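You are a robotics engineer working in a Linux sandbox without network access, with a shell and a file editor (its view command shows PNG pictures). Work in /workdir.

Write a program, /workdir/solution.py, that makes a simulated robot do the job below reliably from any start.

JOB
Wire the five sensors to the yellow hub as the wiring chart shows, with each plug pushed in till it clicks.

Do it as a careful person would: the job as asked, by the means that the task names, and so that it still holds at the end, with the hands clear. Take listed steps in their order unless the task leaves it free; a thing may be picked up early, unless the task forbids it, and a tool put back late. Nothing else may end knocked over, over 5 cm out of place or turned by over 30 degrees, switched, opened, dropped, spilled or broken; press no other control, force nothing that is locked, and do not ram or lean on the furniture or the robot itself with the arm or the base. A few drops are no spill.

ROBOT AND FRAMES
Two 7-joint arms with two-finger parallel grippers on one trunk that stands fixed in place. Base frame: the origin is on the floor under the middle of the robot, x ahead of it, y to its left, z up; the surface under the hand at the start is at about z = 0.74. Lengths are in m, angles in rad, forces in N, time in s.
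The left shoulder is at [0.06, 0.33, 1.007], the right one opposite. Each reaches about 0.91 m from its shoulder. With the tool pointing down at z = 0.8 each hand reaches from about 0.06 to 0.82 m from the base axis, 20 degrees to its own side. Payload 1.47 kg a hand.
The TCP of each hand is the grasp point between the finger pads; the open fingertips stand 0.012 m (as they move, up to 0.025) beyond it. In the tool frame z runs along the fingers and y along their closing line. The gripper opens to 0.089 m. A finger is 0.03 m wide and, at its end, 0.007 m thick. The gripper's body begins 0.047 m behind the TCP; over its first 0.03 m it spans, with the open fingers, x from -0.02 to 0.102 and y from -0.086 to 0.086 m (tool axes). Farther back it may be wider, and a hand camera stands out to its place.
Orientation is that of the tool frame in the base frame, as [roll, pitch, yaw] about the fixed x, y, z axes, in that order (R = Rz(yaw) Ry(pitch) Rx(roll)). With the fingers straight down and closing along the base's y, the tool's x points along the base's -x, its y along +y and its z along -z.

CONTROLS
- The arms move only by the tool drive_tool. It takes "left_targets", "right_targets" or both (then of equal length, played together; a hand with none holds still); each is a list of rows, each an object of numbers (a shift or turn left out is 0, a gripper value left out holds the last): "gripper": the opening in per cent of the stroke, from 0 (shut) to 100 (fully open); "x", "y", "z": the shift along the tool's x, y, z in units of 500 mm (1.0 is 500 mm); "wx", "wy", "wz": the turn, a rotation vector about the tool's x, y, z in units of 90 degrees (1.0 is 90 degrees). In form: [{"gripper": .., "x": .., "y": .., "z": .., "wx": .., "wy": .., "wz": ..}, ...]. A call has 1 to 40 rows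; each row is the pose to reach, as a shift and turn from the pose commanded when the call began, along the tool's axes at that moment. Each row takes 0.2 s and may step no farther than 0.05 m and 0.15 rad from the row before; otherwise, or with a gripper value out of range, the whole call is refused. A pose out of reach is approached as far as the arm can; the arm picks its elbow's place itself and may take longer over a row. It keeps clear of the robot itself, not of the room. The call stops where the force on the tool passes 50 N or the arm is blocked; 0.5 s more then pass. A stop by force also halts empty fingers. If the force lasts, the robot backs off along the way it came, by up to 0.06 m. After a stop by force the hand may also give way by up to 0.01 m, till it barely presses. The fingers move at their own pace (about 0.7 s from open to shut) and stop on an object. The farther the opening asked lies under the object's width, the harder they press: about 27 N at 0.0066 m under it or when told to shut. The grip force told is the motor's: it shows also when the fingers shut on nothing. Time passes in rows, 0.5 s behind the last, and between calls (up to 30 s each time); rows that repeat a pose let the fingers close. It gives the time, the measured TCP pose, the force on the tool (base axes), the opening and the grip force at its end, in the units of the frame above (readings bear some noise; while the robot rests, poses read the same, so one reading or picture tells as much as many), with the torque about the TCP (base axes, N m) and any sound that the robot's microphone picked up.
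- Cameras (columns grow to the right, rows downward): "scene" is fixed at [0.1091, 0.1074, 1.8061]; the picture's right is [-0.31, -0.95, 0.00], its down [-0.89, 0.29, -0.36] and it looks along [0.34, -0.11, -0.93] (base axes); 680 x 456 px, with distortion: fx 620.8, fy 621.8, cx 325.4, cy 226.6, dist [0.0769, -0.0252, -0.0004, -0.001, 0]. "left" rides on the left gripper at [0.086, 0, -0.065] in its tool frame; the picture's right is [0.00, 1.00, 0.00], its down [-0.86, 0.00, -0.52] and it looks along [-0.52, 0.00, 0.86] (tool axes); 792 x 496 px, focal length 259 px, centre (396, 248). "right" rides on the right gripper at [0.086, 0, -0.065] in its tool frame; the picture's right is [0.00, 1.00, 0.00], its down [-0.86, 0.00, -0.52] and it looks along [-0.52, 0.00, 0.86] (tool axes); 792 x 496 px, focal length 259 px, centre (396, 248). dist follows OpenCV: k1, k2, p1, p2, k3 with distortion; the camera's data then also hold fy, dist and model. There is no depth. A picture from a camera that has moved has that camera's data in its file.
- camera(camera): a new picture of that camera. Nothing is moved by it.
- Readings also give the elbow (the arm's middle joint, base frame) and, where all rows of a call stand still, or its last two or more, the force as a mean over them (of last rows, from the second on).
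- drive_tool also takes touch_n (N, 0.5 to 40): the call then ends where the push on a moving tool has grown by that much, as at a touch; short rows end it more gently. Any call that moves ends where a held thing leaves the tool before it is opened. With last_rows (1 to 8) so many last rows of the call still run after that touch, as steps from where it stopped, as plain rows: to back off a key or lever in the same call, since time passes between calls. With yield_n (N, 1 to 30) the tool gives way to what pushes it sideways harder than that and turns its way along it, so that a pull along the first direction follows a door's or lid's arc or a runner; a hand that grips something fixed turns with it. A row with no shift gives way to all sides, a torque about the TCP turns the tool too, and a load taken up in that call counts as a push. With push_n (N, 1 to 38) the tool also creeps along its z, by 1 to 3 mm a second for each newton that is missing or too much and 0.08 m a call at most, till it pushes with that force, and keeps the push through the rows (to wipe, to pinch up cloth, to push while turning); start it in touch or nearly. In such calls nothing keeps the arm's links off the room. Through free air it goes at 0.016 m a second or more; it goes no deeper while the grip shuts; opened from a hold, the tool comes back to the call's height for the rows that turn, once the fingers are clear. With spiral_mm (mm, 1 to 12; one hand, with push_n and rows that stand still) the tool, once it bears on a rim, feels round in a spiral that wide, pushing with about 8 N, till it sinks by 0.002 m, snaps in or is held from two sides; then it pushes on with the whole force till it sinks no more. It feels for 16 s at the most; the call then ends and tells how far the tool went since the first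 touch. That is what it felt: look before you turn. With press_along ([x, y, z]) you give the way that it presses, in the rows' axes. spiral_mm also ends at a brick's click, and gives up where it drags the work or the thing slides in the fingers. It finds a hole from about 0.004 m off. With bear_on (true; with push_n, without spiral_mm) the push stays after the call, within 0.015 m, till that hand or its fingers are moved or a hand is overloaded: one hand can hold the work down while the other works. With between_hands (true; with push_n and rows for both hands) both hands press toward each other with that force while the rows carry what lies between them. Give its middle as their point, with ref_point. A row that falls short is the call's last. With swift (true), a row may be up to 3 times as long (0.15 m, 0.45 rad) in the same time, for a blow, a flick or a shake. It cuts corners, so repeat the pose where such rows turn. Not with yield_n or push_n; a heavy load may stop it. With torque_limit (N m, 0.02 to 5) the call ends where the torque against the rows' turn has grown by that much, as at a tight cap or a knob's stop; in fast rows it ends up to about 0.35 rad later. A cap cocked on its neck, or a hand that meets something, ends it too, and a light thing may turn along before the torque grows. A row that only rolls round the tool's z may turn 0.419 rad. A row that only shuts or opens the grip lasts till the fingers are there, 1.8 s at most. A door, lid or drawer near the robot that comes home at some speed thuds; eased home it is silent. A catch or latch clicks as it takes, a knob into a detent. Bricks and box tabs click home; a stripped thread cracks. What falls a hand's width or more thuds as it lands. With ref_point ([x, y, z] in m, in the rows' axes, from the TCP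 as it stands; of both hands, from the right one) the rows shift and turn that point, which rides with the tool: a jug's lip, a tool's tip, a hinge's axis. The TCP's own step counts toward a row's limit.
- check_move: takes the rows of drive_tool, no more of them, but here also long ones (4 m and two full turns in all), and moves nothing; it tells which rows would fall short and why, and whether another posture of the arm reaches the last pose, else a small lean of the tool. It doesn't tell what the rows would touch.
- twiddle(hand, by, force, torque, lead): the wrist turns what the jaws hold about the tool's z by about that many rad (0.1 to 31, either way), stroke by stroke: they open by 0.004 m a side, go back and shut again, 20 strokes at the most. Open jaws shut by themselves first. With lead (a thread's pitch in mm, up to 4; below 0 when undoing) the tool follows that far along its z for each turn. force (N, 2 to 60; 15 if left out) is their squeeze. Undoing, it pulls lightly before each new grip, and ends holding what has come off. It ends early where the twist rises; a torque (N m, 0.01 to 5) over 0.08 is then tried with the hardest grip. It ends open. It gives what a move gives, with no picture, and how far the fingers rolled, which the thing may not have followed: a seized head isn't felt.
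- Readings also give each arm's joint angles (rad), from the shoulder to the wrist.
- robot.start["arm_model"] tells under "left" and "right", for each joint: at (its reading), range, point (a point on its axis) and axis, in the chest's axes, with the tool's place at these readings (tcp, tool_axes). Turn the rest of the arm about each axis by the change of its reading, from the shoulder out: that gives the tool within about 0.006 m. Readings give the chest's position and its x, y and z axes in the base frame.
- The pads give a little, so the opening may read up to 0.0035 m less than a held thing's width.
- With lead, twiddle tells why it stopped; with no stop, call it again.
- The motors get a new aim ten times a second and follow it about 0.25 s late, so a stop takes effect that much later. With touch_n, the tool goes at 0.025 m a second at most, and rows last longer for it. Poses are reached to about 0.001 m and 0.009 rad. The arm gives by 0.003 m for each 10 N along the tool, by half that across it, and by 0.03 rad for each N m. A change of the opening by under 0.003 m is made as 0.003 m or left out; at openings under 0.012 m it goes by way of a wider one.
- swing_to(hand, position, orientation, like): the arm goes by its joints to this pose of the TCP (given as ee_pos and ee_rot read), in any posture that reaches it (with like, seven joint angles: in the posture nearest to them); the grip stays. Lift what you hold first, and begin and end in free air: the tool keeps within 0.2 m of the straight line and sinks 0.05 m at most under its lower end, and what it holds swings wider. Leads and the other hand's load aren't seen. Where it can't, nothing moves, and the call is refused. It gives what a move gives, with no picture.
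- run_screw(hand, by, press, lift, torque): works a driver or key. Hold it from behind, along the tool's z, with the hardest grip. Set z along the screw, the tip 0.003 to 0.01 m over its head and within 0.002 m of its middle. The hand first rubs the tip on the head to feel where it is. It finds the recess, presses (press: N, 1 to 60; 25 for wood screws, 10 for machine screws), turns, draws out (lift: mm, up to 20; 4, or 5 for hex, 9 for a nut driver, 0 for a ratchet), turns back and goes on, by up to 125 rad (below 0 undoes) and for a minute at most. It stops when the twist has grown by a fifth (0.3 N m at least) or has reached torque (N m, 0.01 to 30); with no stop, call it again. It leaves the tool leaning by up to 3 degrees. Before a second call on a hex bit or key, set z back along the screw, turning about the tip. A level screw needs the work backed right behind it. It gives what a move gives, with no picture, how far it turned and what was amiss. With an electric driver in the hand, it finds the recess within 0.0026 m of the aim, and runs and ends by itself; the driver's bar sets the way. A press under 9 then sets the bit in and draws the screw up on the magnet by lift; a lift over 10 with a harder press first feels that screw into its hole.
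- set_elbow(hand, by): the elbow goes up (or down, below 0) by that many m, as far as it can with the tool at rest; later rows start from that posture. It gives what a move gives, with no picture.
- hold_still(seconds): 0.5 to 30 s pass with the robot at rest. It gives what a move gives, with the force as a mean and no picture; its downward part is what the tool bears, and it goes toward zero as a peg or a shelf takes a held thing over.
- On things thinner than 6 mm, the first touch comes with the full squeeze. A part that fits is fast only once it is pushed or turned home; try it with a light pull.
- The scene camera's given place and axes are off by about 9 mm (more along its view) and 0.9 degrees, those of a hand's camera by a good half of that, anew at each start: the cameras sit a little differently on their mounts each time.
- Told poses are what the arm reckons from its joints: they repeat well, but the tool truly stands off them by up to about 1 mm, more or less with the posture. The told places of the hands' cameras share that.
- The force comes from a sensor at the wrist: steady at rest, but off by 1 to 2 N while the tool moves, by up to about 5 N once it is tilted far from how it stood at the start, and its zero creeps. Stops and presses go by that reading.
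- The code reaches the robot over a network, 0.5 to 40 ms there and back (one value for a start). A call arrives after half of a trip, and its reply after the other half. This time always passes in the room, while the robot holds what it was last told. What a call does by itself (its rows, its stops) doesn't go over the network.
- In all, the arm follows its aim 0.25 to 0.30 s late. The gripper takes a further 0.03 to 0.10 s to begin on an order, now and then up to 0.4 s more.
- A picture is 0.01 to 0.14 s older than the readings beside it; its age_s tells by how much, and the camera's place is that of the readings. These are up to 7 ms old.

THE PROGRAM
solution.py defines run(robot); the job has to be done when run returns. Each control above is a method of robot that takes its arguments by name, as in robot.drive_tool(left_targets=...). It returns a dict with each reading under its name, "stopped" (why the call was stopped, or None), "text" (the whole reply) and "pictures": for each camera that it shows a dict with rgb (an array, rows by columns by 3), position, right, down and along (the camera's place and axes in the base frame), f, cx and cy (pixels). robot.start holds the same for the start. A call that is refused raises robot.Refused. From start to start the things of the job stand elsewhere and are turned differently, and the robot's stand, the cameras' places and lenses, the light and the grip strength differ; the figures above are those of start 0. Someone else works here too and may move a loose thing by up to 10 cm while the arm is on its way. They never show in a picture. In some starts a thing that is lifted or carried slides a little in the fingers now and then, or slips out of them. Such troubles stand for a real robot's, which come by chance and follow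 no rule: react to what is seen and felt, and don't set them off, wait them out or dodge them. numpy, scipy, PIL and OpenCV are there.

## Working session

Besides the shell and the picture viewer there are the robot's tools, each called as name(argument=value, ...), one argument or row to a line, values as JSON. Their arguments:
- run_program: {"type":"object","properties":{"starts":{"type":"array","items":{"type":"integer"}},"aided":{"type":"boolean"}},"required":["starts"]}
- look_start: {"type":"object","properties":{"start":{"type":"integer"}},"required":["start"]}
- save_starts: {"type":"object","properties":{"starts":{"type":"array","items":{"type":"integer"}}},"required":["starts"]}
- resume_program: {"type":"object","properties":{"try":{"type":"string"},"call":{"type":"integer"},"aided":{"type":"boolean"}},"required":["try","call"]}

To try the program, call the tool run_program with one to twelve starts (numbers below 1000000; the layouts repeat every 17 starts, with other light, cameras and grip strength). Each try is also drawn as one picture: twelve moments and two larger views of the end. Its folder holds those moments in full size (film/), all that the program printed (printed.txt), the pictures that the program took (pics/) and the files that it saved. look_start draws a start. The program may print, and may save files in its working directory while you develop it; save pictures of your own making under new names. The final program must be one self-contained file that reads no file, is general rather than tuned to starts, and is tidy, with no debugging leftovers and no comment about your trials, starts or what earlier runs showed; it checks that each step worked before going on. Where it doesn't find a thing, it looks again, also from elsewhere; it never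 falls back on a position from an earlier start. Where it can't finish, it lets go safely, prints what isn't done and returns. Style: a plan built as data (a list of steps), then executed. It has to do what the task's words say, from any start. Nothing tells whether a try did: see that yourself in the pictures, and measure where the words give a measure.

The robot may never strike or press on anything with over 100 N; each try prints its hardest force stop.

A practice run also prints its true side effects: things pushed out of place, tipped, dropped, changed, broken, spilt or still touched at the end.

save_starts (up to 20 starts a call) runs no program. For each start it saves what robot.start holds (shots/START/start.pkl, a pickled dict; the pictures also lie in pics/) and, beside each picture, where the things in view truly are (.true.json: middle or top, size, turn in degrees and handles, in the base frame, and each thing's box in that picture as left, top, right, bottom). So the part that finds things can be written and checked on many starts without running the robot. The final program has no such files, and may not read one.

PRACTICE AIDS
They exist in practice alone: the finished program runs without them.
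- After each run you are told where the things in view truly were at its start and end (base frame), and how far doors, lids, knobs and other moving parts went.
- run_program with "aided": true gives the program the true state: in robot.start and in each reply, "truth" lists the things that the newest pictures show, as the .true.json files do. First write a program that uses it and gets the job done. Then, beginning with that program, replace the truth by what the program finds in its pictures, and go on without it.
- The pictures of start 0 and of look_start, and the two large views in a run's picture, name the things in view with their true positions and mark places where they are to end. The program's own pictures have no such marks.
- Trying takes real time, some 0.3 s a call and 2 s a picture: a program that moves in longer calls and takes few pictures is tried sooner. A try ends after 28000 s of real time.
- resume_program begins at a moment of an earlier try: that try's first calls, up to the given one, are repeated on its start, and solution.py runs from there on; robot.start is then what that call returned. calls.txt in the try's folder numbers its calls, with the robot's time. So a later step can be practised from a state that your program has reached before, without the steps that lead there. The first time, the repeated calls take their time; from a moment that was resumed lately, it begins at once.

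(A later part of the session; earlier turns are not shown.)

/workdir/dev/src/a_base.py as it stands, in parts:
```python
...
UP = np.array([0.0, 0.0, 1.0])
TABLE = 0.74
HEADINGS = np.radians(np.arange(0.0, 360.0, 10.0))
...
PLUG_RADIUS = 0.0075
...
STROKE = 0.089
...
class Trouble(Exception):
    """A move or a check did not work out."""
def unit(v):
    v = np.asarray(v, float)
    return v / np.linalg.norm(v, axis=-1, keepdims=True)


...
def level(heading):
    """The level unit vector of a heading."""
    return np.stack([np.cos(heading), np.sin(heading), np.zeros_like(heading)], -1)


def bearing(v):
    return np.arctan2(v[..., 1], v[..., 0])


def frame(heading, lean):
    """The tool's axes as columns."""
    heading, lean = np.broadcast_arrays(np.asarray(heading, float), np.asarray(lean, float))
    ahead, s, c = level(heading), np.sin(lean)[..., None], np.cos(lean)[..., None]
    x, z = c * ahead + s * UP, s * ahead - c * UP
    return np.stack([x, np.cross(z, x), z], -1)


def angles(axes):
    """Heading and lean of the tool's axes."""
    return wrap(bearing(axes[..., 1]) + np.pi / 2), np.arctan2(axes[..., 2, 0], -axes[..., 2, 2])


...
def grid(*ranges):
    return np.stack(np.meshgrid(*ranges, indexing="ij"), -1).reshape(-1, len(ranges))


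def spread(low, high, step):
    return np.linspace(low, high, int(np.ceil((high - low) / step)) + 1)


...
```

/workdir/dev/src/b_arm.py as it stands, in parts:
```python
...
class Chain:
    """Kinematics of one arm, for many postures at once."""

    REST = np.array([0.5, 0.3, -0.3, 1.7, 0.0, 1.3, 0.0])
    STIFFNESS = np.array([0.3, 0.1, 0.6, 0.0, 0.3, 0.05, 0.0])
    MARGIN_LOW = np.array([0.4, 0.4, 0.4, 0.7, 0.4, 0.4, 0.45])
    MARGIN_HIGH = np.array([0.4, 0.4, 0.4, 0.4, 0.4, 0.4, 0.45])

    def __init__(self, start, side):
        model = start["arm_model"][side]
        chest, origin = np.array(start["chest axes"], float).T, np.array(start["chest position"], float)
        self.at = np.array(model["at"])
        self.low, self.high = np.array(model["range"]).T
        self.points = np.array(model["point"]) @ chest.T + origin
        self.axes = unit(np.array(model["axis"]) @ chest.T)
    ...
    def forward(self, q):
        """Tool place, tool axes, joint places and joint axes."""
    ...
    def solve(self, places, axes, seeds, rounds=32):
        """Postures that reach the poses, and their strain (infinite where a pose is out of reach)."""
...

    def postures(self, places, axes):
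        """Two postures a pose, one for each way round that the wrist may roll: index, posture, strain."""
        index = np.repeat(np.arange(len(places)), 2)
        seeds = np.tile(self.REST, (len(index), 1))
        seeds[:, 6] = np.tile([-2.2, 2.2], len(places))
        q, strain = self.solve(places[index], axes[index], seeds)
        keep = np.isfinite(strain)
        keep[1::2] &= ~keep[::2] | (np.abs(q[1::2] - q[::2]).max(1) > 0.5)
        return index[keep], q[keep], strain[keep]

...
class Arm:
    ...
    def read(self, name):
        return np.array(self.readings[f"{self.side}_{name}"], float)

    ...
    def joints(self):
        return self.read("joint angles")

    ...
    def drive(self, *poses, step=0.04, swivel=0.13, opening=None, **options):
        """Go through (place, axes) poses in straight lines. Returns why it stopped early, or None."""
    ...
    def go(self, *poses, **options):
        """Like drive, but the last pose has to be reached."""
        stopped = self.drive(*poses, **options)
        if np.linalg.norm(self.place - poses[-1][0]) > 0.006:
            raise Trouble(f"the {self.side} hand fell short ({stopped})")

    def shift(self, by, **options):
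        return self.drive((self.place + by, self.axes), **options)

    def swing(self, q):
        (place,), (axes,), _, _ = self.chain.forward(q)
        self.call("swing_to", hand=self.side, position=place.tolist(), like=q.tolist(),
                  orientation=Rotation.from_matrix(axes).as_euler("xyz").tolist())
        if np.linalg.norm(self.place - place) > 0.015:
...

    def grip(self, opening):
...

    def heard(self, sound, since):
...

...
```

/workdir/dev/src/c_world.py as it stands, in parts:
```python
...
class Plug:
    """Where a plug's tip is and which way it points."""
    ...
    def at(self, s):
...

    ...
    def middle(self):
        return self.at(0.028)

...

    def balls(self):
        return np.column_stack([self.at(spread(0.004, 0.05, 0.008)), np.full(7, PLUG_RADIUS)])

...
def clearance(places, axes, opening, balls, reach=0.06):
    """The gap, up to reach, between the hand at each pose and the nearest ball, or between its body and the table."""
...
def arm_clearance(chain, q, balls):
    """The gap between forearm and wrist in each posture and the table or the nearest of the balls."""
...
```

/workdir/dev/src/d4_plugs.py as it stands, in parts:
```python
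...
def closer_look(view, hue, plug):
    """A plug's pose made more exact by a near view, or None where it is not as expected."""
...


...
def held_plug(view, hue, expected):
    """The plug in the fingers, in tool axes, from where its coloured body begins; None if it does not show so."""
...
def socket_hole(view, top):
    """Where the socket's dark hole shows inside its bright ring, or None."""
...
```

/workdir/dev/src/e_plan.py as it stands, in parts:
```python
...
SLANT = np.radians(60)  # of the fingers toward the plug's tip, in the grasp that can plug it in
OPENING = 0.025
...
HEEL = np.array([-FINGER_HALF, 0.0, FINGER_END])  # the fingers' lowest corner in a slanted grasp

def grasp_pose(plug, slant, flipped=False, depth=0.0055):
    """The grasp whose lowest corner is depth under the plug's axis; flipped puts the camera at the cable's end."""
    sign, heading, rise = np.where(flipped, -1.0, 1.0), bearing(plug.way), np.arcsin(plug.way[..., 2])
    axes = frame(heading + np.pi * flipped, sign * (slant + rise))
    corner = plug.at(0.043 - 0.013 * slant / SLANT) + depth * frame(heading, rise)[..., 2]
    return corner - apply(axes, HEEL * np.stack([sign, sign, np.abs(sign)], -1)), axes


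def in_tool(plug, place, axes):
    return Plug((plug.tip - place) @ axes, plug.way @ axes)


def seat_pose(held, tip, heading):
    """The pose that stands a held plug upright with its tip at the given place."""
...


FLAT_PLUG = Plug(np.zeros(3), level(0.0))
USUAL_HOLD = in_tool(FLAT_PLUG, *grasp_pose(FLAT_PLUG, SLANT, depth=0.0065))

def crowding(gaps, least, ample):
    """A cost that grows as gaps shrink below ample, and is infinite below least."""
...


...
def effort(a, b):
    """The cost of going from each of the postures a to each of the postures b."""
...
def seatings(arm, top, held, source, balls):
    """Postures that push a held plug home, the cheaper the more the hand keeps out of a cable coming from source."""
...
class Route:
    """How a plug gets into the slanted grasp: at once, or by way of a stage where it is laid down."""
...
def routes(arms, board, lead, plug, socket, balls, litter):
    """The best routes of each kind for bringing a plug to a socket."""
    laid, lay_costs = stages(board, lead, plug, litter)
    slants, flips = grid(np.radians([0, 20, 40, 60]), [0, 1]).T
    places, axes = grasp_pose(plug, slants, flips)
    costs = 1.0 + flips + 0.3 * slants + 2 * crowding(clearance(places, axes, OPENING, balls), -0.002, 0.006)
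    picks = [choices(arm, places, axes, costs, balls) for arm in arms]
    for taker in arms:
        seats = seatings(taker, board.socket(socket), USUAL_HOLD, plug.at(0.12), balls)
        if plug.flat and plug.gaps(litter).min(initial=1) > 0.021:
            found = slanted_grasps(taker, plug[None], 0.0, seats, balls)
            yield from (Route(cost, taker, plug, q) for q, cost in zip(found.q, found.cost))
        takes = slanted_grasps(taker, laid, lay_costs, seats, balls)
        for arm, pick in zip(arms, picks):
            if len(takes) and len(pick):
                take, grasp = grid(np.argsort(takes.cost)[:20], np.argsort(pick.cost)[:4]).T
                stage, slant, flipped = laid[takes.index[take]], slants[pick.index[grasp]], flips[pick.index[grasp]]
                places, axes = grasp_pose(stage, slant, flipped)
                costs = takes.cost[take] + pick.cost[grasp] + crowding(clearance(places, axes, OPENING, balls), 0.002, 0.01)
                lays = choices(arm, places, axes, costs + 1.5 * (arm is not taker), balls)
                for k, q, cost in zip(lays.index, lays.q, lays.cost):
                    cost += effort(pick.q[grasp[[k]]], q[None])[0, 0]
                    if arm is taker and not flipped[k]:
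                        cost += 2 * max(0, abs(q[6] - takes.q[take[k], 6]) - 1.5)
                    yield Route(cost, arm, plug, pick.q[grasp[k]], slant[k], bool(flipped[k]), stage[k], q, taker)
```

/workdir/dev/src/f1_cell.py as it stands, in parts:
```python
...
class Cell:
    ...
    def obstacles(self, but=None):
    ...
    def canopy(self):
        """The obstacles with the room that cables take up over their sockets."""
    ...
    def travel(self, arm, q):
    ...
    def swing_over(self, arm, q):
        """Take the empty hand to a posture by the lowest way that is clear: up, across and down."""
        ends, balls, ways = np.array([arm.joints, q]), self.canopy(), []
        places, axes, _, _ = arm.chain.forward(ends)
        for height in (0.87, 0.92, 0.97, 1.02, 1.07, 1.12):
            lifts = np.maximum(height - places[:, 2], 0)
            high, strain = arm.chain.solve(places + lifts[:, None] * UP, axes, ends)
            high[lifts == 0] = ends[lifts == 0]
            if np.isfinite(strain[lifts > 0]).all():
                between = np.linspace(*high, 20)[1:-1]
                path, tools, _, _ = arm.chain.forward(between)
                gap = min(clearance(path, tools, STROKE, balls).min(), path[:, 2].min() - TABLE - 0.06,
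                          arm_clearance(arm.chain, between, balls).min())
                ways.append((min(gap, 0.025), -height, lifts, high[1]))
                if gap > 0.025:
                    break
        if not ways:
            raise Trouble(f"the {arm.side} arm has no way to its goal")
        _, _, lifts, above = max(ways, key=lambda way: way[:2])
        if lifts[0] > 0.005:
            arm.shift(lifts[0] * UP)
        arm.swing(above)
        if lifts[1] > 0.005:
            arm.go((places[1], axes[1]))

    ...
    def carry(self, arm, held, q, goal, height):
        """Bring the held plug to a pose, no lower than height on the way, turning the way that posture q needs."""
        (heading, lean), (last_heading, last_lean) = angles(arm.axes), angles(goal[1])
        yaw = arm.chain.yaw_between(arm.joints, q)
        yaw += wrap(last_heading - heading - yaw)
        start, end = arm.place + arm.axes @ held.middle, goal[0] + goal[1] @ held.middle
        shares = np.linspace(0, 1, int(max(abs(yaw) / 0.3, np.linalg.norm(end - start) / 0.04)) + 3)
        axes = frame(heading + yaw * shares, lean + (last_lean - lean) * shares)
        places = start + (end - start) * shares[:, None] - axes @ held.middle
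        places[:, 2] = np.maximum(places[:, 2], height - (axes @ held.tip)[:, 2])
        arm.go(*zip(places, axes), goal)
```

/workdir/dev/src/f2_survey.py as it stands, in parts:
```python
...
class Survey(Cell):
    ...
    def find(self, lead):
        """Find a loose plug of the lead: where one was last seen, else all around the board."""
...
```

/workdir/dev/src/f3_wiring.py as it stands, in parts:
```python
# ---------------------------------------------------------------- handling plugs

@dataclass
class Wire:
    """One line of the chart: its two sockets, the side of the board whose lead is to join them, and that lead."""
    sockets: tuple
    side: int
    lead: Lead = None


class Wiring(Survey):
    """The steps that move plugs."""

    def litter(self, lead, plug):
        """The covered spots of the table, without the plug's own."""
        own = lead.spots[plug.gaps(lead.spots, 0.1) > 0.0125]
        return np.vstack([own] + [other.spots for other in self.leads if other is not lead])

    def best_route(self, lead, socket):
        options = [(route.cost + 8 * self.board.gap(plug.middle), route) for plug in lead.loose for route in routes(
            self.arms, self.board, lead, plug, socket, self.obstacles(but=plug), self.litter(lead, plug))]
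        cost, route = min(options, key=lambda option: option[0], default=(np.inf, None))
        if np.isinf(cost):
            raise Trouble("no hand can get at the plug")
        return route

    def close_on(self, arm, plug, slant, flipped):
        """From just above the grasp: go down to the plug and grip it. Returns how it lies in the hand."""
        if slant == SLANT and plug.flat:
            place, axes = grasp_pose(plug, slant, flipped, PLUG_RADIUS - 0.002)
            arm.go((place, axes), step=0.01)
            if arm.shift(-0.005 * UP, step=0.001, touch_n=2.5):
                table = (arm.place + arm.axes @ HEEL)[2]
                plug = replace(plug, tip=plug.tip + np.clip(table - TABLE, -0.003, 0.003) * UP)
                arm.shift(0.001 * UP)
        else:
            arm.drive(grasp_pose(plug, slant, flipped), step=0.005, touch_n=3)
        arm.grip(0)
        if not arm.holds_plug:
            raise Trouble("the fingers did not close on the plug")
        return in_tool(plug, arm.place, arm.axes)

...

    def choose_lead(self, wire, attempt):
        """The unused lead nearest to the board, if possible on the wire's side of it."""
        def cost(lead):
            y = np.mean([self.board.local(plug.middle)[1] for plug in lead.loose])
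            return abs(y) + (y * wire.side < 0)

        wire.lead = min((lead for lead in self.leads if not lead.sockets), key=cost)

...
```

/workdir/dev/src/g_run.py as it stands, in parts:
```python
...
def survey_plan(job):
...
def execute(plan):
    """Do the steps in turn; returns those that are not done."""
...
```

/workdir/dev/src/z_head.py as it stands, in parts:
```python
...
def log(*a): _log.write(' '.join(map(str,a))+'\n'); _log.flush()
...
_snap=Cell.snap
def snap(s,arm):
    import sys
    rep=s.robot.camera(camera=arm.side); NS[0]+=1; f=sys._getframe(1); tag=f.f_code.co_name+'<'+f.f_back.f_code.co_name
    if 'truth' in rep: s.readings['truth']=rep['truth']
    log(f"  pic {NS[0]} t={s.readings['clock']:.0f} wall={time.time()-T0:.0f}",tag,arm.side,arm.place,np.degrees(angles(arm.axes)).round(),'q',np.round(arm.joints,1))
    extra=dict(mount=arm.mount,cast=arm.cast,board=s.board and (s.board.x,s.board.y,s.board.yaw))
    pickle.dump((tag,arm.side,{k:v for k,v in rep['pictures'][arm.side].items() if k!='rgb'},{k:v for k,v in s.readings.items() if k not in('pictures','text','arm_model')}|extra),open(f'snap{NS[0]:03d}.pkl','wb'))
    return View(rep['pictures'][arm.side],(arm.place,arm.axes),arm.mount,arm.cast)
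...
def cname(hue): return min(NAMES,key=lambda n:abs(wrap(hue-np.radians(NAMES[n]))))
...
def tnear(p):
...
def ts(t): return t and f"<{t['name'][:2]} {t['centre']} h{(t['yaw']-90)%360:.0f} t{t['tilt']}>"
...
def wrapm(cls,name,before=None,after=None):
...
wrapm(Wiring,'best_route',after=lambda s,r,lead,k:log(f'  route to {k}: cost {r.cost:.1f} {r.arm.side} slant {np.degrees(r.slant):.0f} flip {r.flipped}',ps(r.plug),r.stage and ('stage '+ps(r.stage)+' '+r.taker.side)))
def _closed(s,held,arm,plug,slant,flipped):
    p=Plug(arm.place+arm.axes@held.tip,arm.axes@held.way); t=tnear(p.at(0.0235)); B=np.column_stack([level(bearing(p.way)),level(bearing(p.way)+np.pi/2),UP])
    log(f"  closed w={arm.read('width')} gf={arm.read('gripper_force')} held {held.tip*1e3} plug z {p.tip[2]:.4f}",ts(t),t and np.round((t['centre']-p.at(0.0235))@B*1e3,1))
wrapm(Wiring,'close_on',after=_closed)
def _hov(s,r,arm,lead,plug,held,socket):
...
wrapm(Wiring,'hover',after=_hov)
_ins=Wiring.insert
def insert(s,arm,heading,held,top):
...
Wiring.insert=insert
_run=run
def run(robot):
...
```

```bash
cd /workdir/dev/src; python3 - <<'E'
import re
def sub(f,a,b,n=1):
    s=open(f).read(); assert s.count(a)>=1,(f,a); open(f,'w').write(s.replace(a,b) if n==0 else s.replace(a,b,n))
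sub('b_arm.py','MARGIN_LOW = np.array([0.4, 0.4, 0.4, 0.7, 0.4, 0.4, 0.45])','MARGIN_LOW = np.array([0.4, 0.4, 0.4, 1.05, 0.4, 0.4, 0.35])')
sub('b_arm.py','MARGIN_HIGH = np.array([0.4, 0.4, 0.4, 0.4, 0.4, 0.4, 0.45])','MARGIN_HIGH = np.array([0.4, 0.4, 0.4, 0.4, 0.4, 0.4, 0.35])')
sub('b_arm.py','''    def postures(self''','''    def within_reach(self, places, axes, seeds):
        """The places, drawn toward the shoulder as far as it takes to keep the elbow bent, and their postures."""
        for _ in range(12):
            q = self.solve(places, axes, seeds)[0]
            stretched = q[:, 3:4] < 0.8
            if not stretched.any():
                break
            places = places + 0.012 * stretched * unit((self.points[1] - places) * [1, 1, 0])
        return places, q

    def postures(self''')
sub('b_arm.py','''    def shift(self, by, **options):
        return self.drive((self.place + by, self.axes), **options)''','''    def shift(self, *offsets, **options):
        return self.drive(*[(self.place + offset, self.axes) for offset in offsets], **options)''')
sub('c_world.py','''    def balls(self):
        return np.column_stack([self.at(spread''','''    def move_to(self, other):
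        self.tip, self.way = other.tip, other.way

    def balls(self):
        return np.column_stack([self.at(spread''')
# grasps
sub('e_plan.py','''def grasp_pose(plug, slant, flipped=False, depth=0.0055):
    """The grasp whose lowest corner is depth under the plug's axis; flipped puts the camera at the cable's end."""
    sign, heading, rise = np.where(flipped, -1.0, 1.0), bearing(plug.way), np.arcsin(plug.way[..., 2])
    axes = frame(heading + np.pi * flipped, sign * (slant + rise))
    corner = plug.at(0.043 - 0.013 * slant / SLANT) + depth * frame(heading, rise)[..., 2]
''','''def grasp_pose(plug, slant, flipped=False, depth=None):
    """The grasp whose lowest corner is depth under the plug's axis; flipped puts the camera at the cable's end."""
    sign, heading, rise = np.where(flipped, -1.0, 1.0), bearing(plug.way), np.arcsin(plug.way[..., 2])
    axes = frame(heading + np.pi * flipped, sign * (slant + rise))
    depth = np.interp(slant, [0, 0.4], [0.002, 0.005]) if depth is None else depth
    corner = plug.at(0.035 - 0.006 * slant / SLANT) + np.asarray(depth)[..., None] * frame(heading, rise)[..., 2]
''')
sub('e_plan.py','''    return Plug((plug.tip - place) @ axes, plug.way @ axes)
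''','''    """The plug in tool axes, once the fingers have centred it."""
    return Plug((plug.tip - place) @ axes * [1, 0, 1], unit(plug.way @ axes * [1, 0, 1]))
''')
sub('e_plan.py','grasp_pose(FLAT_PLUG, SLANT, depth=0.0065)','grasp_pose(FLAT_PLUG, SLANT, depth=PLUG_RADIUS)')
sub('e_plan.py','''    places, axes = grasp_pose(plug, slants, flips)
    costs = 1.0 + flips + 0.3 * slants + 2 * crowding(clearance(places, axes, OPENING, balls), -0.002, 0.006)
''','''    places, axes = grasp_pose(plug, slants, flips)
    full, shallow = (2 * crowding(clearance(places + lift * UP, axes, OPENING, balls), -0.001, 0.005) for lift in (0, 0.004))
    costs = 1.0 + 3 * flips + 0.2 * slants + np.minimum(full, shallow + 1.5 + 3 * slants)
''')
sub('e_plan.py','costs + 1.5 * (arm is not taker)','costs + 3 * (arm is not taker)')
# cell
sub('f1_cell.py',open('f1_cell.py').read()[open('f1_cell.py').read().index('        ends, balls, ways = np.array'):open('f1_cell.py').read().index('    def snap(')],'''        ends, balls, ways = np.array([arm.joints, q]), self.canopy(), []
        places, axes, _, _ = arm.chain.forward(ends)
        for height in (0.87, 0.92, 0.97, 1.02, 1.07, 1.12):
            low = places[:, 2] < height - 0.005
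            tops, high = arm.chain.within_reach(np.maximum(places, [-np.inf, -np.inf, height]), axes, ends)
            between = np.linspace(*np.where(low[:, None], high, ends), 20)
            path, tools, _, _ = arm.chain.forward(between[1:-1])
            gap = min(clearance(path, tools, STROKE, balls).min(), path[:, 2].min() - TABLE - 0.06,
                      arm_clearance(arm.chain, between[1:-1], balls).min())
            ways.append((min(gap, 0.025), -height, low, tops[0], between[-1]))
            if gap > 0.025:
                break
        _, _, low, top, above = max(ways, key=lambda way: way[:2])
        if low[0]:
            arm.shift(top - places[0])
        arm.swing(above)
        if low[1]:
            arm.go((places[1], axes[1]))

''')
sub('f1_cell.py','''        arm.go(*zip(places, axes), goal)''','''        places, _ = arm.chain.within_reach(places, axes, np.linspace(arm.joints, q, len(places)))
        arm.go(*zip(places, axes), goal)''')
s=open('f3_wiring.py').read()
a=s.index('    def close_on('); b=s.index('    def choose_lead(')
new='''    def squeeze(self, arm, plug):
        """Shut the fingers on the plug. Returns how it lies in the hand."""
        arm.grip(0)
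        if not arm.holds_plug:
            raise Trouble("the fingers did not close on the plug")
        return in_tool(plug, arm.place, arm.axes)

    def pick_up(self, lead, route):
        arm, plug, (place, axes) = route.arm, route.plug, grasp_pose(route.plug, route.slant, route.flipped)
        near = place + 0.04 * UP - 0.03 * axes[:, 2]
        self.travel(arm, arm.chain.within_reach(near[None], axes[None], route.q)[1][0])
        seen = closer_look(self.snap(arm), lead.hue, plug)
        if seen is None:
            raise Trouble("the plug is not where it was seen")
        plug.move_to(seen)
        place, axes = grasp_pose(plug, route.slant, route.flipped)
        arm.go((place + 0.016 * UP, axes), opening=OPENING, step=0.012)
        if arm.drive((place, axes), step=0.002, touch_n=3):
            arm.shift(0.0005 * UP)
        return self.squeeze(arm, plug)

    def lay_down(self, arm, held, plug, stage, q, slant, flipped=False):
        """Carry the held plug to a stage and set it on the table there."""
        axes = grasp_pose(stage, slant, flipped)[1]
        start = arm.place + arm.axes @ held.middle
        across = self.board.gap(np.linspace(start, stage.middle, 20)).min() < 0.03
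        goal = stage.middle - axes @ held.middle + 0.01 * UP, axes
        self.carry(arm, held, q, goal, 0.86 if across else TABLE + 0.035)
        arm.shift(-0.013 * UP, step=0.002, touch_n=2)
        plug.move_to(stage)

    def settle(self, arm, plug, slant):
        """In a light grip, tilt the fingers to the slanted grasp and slide them down to the table: that lays the
        plug flat, so its place in the hand is known."""
        arm.grip(max(arm.read("width"), 2 * PLUG_RADIUS - 0.0003) - 0.00035)
        if slant < SLANT:
            arm.go(*[grasp_pose(plug, tilt) for tilt in spread(slant, SLANT, 0.1)[1:]])
        if not arm.shift(-0.008 * UP, step=0.001, touch_n=4):
            raise Trouble("the fingers did not come down on the table")
        table = (arm.place + arm.axes @ HEEL)[2]
        return self.squeeze(arm, Plug(plug.tip + np.clip(table - TABLE, -0.002, 0.002) * UP, plug.way))

    def take(self, lead, socket):
        """Get a plug of the lead into the slanted grasp of a hand that can reach the socket."""
        for _ in range(4):
            self.find(lead)
            route = self.best_route(lead, socket)
            arm, plug, held = route.arm, route.plug, self.pick_up(lead, route)
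            if route.stage is not None:
                self.lay_down(arm, held, plug, route.stage, route.stage_q, route.slant, route.flipped)
                if route.flipped or route.taker is not arm:
                    self.let_go(arm)
                    continue
            return arm, plug, self.settle(arm, plug, route.slant)
        raise Trouble("the plug does not come to lie within reach")

    def let_go(self, arm):
        arm.grip(OPENING)
        arm.shift(0.03 * UP - 0.05 * arm.axes[:, 2], step=0.02)

    def hover(self, arm, lead, plug, held, socket):
        """Bring the plug over the socket and look at both. Returns the heading, the hold and the socket's top."""
        top = self.board.socket(socket)
        seats = seatings(arm, top, held, plug.at(0.12), self.obstacles(but=plug))
        if not len(seats):
            raise Trouble("the hand cannot stand the plug over its socket")
        best = (effort(arm.joints[None], seats.q)[0] + seats.cost).argmin()
        heading = HEADINGS[seats.index[best]]
        height = 0.86 if any(other.sockets for other in self.leads) else 0.82
        self.carry(arm, held, seats.q[best], seat_pose(held, top + 0.045 * UP, heading), height)
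        view = self.snap(arm)
        held, hole = held_plug(view, lead.hue, held), socket_hole(view, top)
        if held is None:
            raise Trouble("the plug does not sit right in the fingers")
        return heading, held, top if hole is None else (top + hole) / 2

    def put_back(self, arm, held, plug):
        """Lay a plug that would not go in where it was taken from."""
        place, axes = grasp_pose(plug, SLANT)
        _, q, _ = arm.chain.postures(place[None], axes[None])
        if len(q):
            self.lay_down(arm, held, plug, plug, q[effort(arm.joints[None], q)[0].argmin()], SLANT)

    def plug_in(self, wire, end, attempt):
        lead, socket = wire.lead, wire.sockets[end]
        try:
            arm, plug, held = self.take(lead, socket)
            try:
                Insertion(arm, *self.hover(arm, lead, plug, held, socket)).run()
            except Trouble:
                if arm.holds_plug:
                    self.put_back(arm, held, plug)
                raise
            lead.sockets.append(socket)
            lead.loose = [other for other in lead.loose if other is not plug] or [plug]
        finally:
            for arm in self.arms:
                if arm.place[2] < 0.9:
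                    self.let_go(arm)

'''
s=s[:a]+new+s[b:]
ins='''# ---------------------------------------------------------------- handling plugs

def tap_pattern():
    """Offsets along and across the heading at which to feel for a hole, the likeliest first."""
    i, j = grid(np.arange(-4, 5), np.arange(-3, 4)).T
    offsets = 0.0011 * np.column_stack([i + j % 2 / 2, j * np.sqrt(0.75)])
    return offsets[np.argsort(np.hypot(offsets[:, 0] / 1.4, offsets[:, 1]), kind="stable")[:31]]


class Insertion:
    """A held plug on its way into a socket."""

    def __init__(self, arm, heading, held, top):
        self.arm, self.heading, self.held, self.top = arm, heading, held, top
        self.since = len(arm.sounds)
        self.lean = angles(seat_pose(held, top, heading)[1])[1]
        self.zero = self.aim = None

    @property
    def tip(self):
        return self.arm.place + self.arm.axes @ self.held.tip

    @property
    def clicked(self):
        return self.arm.heard("snap", self.since)

    def press(self, load, rock=0.0):
        """One step toward pushing down with this load; the tip is held on its line, which gives way to side force."""
        force, tip, axes = self.arm.read("force") - self.zero, self.tip, frame(self.heading, self.lean + rock)
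        self.aim += 0.00012 * np.clip(force[:2], -4, 4)
        goal = np.r_[tip[:2] + 1.4 * (self.aim - tip[:2]), tip[2] - 0.00045 * np.clip(load - force[2], -7, 4.5)]
        self.arm.drive((goal - axes @ self.held.tip, axes))
        if not self.arm.holds_plug:
            raise Trouble("the plug has left the fingers")

    def find_hole(self):
        """Come down on the socket and tap around on its rim till the plug's nose sinks in."""
        self.arm.go(seat_pose(self.held, self.top + 0.005 * UP, self.heading), step=0.012)
        self.zero = self.arm.read("force")
        if not self.arm.shift(-0.015 * UP, step=0.0012, touch_n=2.5):
            raise Trouble("the plug met no socket")
        self.aim, rim = self.tip[:2], self.tip[2]
        for load in (4, 6):
            self.press(load)
        moves = np.diff(tap_pattern(), axis=0) @ level(self.heading + np.array([0, np.pi / 2]))
        for move in moves:
            if self.tip[2] < rim - 0.0015 or self.tip[2] < self.top[2] - 0.005:
                self.aim = self.tip[:2]
                return
            rim = max(rim, self.tip[2])
            self.arm.shift(0.005 * UP, move + 0.005 * UP, move + 0.005 * UP, move + 0.002 * UP, move)
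        raise Trouble("the plug did not find the hole")

    def push_home(self):
        pushes = [(load, 0) for load in (8, 11, 14, 17, 19, 21, 21, 21)] + [(20, rock) for rock in (-2, -4, 0, 2, 4, 0)]
        for load, rock in pushes:
            self.press(load, np.radians(rock))
            if self.clicked:
                return
        raise Trouble("the plug did not click")

    def run(self):
        try:
            self.find_hole()
            self.push_home()
        finally:
            if self.aim is not None and self.arm.holds_plug:
                for load in (4, 1) if self.clicked else (10, 4, 0, -3):
                    self.press(load)
            if not self.clicked:
                self.arm.shift(0.025 * UP, step=0.005)

'''
s=s.replace('# ---------------------------------------------------------------- handling plugs\n',ins)
open('f3_wiring.py','w').write(s)

sub('z_head.py',"wrapm(Wiring,'close_on',after=_closed)","wrapm(Wiring,'squeeze',after=_closed)")
sub('z_head.py',"def _closed(s,held,arm,plug,slant,flipped):","def _closed(s,held,arm,plug):")
h=open('z_head.py').read(); a=h.index('_ins=Wiring.insert'); b=h.index('_run=run')
h=h[:a]+'''_ins=Insertion.run
def insert(s):
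    VERB[0]=s.top,s.heading,s.held
    try: _ins(s)
    finally: VERB[0]=None
Insertion.run=insert
'''+h[b:]
open('z_head.py','w').write(h)
E
cat > z_e2.py <<'E'
def run(robot):
  try:
    c=Wiring(robot); execute(survey_plan(c)); 
    for name,arm in (('green',c.arms[0]),('purple',c.arms[1])):
      G=[l for l in c.leads if cname(l.hue)==name][0]
      for slant,rot in ((0,0.6),(0.35,-0.6),(0,0.9)):
        c.find(G); plug=max(G.loose,key=lambda p:c.board.gap(p.middle)); pl,ax=grasp_pose(plug,slant); _,q,st=arm.chain.postures(pl[None],ax[None])
        way=level(np.pi+arm.sign*rot); stage=Plug(np.array([0.42,plug.middle[1],TABLE+PLUG_RADIUS])+0.028*way,way)
        pl,ax=grasp_pose(stage,SLANT); _,q2,st2=arm.chain.postures(pl[None],ax[None])
        if not len(q) or not len(q2): log('skip'); continue
        q2=q2[st2.argmin()]; q=q[np.abs(q[:,6]-q2[6]).argmin()]
        log('TRY',name,slant,rot,q,q2)
        try:
            held=c.pick_up(G,Route(0,arm,plug,q,slant)); c.lay_down(arm,held,plug,stage,q2,slant); 
            VERB[0]=np.r_[stage.at(0.0235)-0.0235*UP],bearing(way),held
            held=c.settle(arm,plug,slant); VERB[0]=None
            c.carry(arm,held,q2,seat_pose(held,plug.tip+0.06*UP,bearing(way)),0.8); v=c.snap(arm); h2=held_plug(v,G.hue,held); t=tnear(arm.place)
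            B=np.column_stack([way,level(bearing(way)+np.pi/2),UP])
            log('  UPRIGHT',ts(t),'off',np.round((t['centre']-(arm.place+arm.axes@held.at(0.0235)))@B*1e3,1),'slide',h2 and (held.tip-h2.tip)@held.way*1e3)
            c.put_back(arm,held,plug)
        except Trouble as e: log('TROUBLE',e); VERB[0]=None
        c.let_go(arm)
  except Exception: log(traceback.format_exc())
E
cd ..; ./build.sh z_head.py z_e2.py; time python3 t_dry.py
```

```text
1536 /workdir/solution.py
0 (6, 3)l1.9 (9, 2)r2.1 (0, 7)l2.2 (5, 1)l2.4 (4, 8)r2.9 5s
1 (6, 3)l2.0 (9, 2)r3.4(s0 f0 r h200 d0.07) (0, 7)l2.5 (5, 1)l2.0 (4, 8)r2.2 5s
2 (6, 3)l1.8 (9, 2)r3.2 (0, 7)l1.6 (5, 1)l3.5 (4, 8)r3.7(s0 f0 r h180 d0.06) 5s
3 (6, 3)l4.3(s0 f0 l h220 d0.12) (9, 2)r3.4(s0 f0 r h240 d0.04) (0, 7)l2.3 (5, 1)l4.2(s0 f0 l h140 d0.04) (4, 8)r4.4(s20 f0 r h220 d0.04) 4s
5 (6, 3)l1.7 (9, 2)r2.3 (0, 7)l2.3 (5, 1)l3.4(s0 f0 l h160 d0.03) (4, 8)r4.5(s40 f0 r h220 d0.03) 5s
9 (6, 3)l2.9(s0 f0 l h200 d0.07) (9, 2)r3.6(s0 f0 r h140 d0.07) (0, 7)l1.9 (5, 1)l2.3 (4, 8)r3.4(s20 f0 r h220 d0.03) 5s
10 (6, 3)l1.5 (9, 2)r4.0(s0 f0 r h140 d0.05) (0, 7)l1.6 (5, 1)l2.8 (4, 8)r1.8 5s
12 (6, 3)l2.5 (9, 2)r3.7(s0 f0 r h220 d0.15) (0, 7)l3.6(s0 f0 l h220 d0.03) (5, 1)l3.2(s0 f0 l h140 d0.04) (4, 8)r3.1 5s
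14 (6, 3)l3.2(s0 f0 l h240 d0.02) (9, 2)r5.8(s0 f0 r h100 d0.04) (0, 7)l3.6(s0 f0 l h100 d0.09) (5, 1)l3.6(s0 f0 l h100 d0.04) (4, 8)r3.8(s0 f0 r h240 d0.04) 4s
16 (6, 3)l2.0 (9, 2)r3.1(s20 f0 r h200 d0.15) (0, 7)r3.8(s0 f0 r h140 d0.09) (5, 1)l1.8 (4, 8)r1.8 5s
real	1m15.902s
user	1m12.262s
sys	0m7.059s
```

run_program(
  starts=[1,5,13],
  aided=true,
)

```text
start 1: the program ran to its end; ended at 145 s after 83 calls; force stops 0; side effects: sw green lead a on the floor; sw green lead b on the floor; picture: runs/016_start1/film.png
truly, at the start (base frame, m): yellow lead middle [0.513, 0.473, 0.743]; yellow plug middle [0.378, 0.454, 0.747], turned -72.0 degrees; yellow plug middle [0.392, 0.41, 0.747], turned -72.0 degrees; orange lead middle [0.599, 0.38, 0.743]; orange plug middle [0.462, 0.379, 0.747], turned -80.0 degrees; orange plug middle [0.47, 0.334, 0.747], turned -80.0 degrees; green lead middle [0.611, 0.237, 0.743]; green plug middle [0.481, 0.278, 0.747], turned -98.0 degrees; green plug middle [0.475, 0.233, 0.747], turned -98.0 degrees; purple lead middle [0.656, -0.198, 0.743]; purple plug middle [0.521, -0.218, 0.747], turned -74.0 degrees; purple plug middle [0.536, -0.261, 0.747], turned -71.0 degrees; blue lead middle [0.522, -0.363, 0.743]; blue plug middle [0.39, -0.332, 0.747], turned -94.0 degrees; blue plug middle [0.387, -0.377, 0.747], turned -94.0 degrees
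truly, at the end (base frame, m): yellow lead middle [0.513, 0.473, 0.743]; yellow plug middle [0.378, 0.454, 0.747], turned -72.0 degrees; yellow plug middle [0.392, 0.41, 0.747], turned -72.0 degrees; orange lead middle [0.599, 0.38, 0.743]; orange plug middle [0.462, 0.379, 0.747], turned -80.0 degrees; orange plug middle [0.47, 0.334, 0.747], turned -80.0 degrees; green lead middle [0.269, 0.294, 0.003]; green plug middle [0.321, 0.179, 0.008], turned -16.0 degrees; purple lead middle [0.656, -0.198, 0.743]; purple plug middle [0.521, -0.218, 0.747], turned -74.0 degrees; purple plug middle [0.536, -0.261, 0.747], turned -71.0 degrees; blue lead middle [0.522, -0.363, 0.743]; blue plug middle [0.39, -0.332, 0.747], turned -94.0 degrees; blue plug middle [0.387, -0.377, 0.747], turned -94.0 degrees

start 5: the program ran to its end; ended at 298 s after 157 calls; force stops 0; side effects: none; picture: runs/016_start5/film.png
truly, at the start (base frame, m): yellow lead middle [0.599, 0.348, 0.744]; yellow plug middle [0.471, 0.393, 0.747], turned -100.0 degrees; yellow plug middle [0.464, 0.361, 0.747], turned -103.0 degrees; orange lead middle [0.613, 0.293, 0.744]; orange plug middle [0.479, 0.287, 0.747], turned -78.0 degrees; orange plug middle [0.483, 0.248, 0.747], turned -80.0 degrees; green lead middle [0.555, 0.209, 0.743]; green plug middle [0.418, 0.234, 0.747], turned -83.0 degrees; green plug middle [0.424, 0.189, 0.747], turned -82.0 degrees; purple lead middle [0.57, -0.278, 0.744]; purple plug middle [0.433, -0.29, 0.747], turned -77.0 degrees; purple plug middle [0.444, -0.322, 0.747], turned -78.0 degrees; blue lead middle [0.577, -0.33, 0.744]; blue plug middle [0.46, -0.391, 0.747], turned -52.0 degrees; blue plug middle [0.472, -0.418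, 0.747], turned -55.0 degrees
truly, at the end (base frame, m): yellow lead middle [0.585, 0.359, 0.744]; yellow plug middle [0.48, 0.446, 0.748], turned -115.0 degrees; yellow plug middle [0.453, 0.398, 0.748], turned -116.0 degrees; orange lead middle [0.56, 0.295, 0.744]; orange plug middle [0.427, 0.303, 0.747], turned -86.0 degrees; orange plug middle [0.425, 0.287, 0.748], turned -90.0 degrees; green lead middle [0.42, 0.22, 0.744]; green plug middle [0.422, 0.248, 0.75], turned -31.0 degrees; green plug middle [0.362, 0.357, 0.748], turned -151.0 degrees; purple lead middle [0.439, -0.323, 0.745]; purple plug middle [0.424, -0.282, 0.748], turned 137.0 degrees; purple plug middle [0.421, -0.375, 0.748], turned 67.0 degrees; blue lead middle [0.531, -0.311, 0.745]; blue plug middle [0.444, -0.405, 0.748], turned -27.0 degrees; blue plug middle [0.465, -0.434, 0.748], turned -36.0 degrees

start 13: the program ran to its end; ended at 276 s after 154 calls; force stops 0; side effects: sw purple lead a on the floor; sw purple lead b on the floor; picture: runs/016_start13/film.png
truly, at the start (base frame, m): yellow lead middle [0.631, 0.338, 0.743]; yellow plug middle [0.507, 0.394, 0.747], turned -105.0 degrees; yellow plug middle [0.495, 0.349, 0.747], turned -105.0 degrees; orange lead middle [0.584, 0.215, 0.744]; orange plug middle [0.464, 0.278, 0.747], turned -104.0 degrees; orange plug middle [0.449, 0.234, 0.747], turned -105.0 degrees; green lead middle [0.647, 0.189, 0.744]; green plug middle [0.513, 0.168, 0.748], turned -73.0 degrees; green plug middle [0.525, 0.125, 0.747], turned -72.0 degrees; purple lead middle [0.599, -0.308, 0.743]; purple plug middle [0.461, -0.319, 0.747], turned -66.0 degrees; purple plug middle [0.479, -0.361, 0.747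], turned -66.0 degrees; blue lead middle [0.629, -0.441, 0.743]; blue plug middle [0.493, -0.454, 0.747], turned -75.0 degrees; blue plug middle [0.505, -0.498, 0.747], turned -75.0 degrees
truly, at the end (base frame, m): yellow lead middle [0.634, 0.341, 0.743]; yellow plug middle [0.507, 0.395, 0.747], turned -104.0 degrees; yellow plug middle [0.51, 0.376, 0.747], turned -117.0 degrees; orange lead middle [0.433, 0.26, 0.744]; orange plug middle [0.31, 0.204, 0.728], turned -56.0 degrees; orange plug middle [0.364, 0.135, 0.747], turned -34.0 degrees; green lead middle [0.527, 0.177, 0.743]; green plug middle [0.424, 0.181, 0.747], turned -30.0 degrees; green plug middle [0.391, 0.13, 0.747], turned -74.0 degrees; purple lead middle [0.249, -0.552, 0.007]; purple plug middle [0.388, -0.503, 0.008], turned -87.0 degrees; purple plug middle [0.255, -0.587, 0.008], turned 76.0 degrees; blue lead middle [0.629, -0.441, 0.743]; blue plug middle [0.493, -0.454, 0.747], turned -75.0 degrees; blue plug middle [0.505, -0.498, 0.747], turned -75.0 degrees
```

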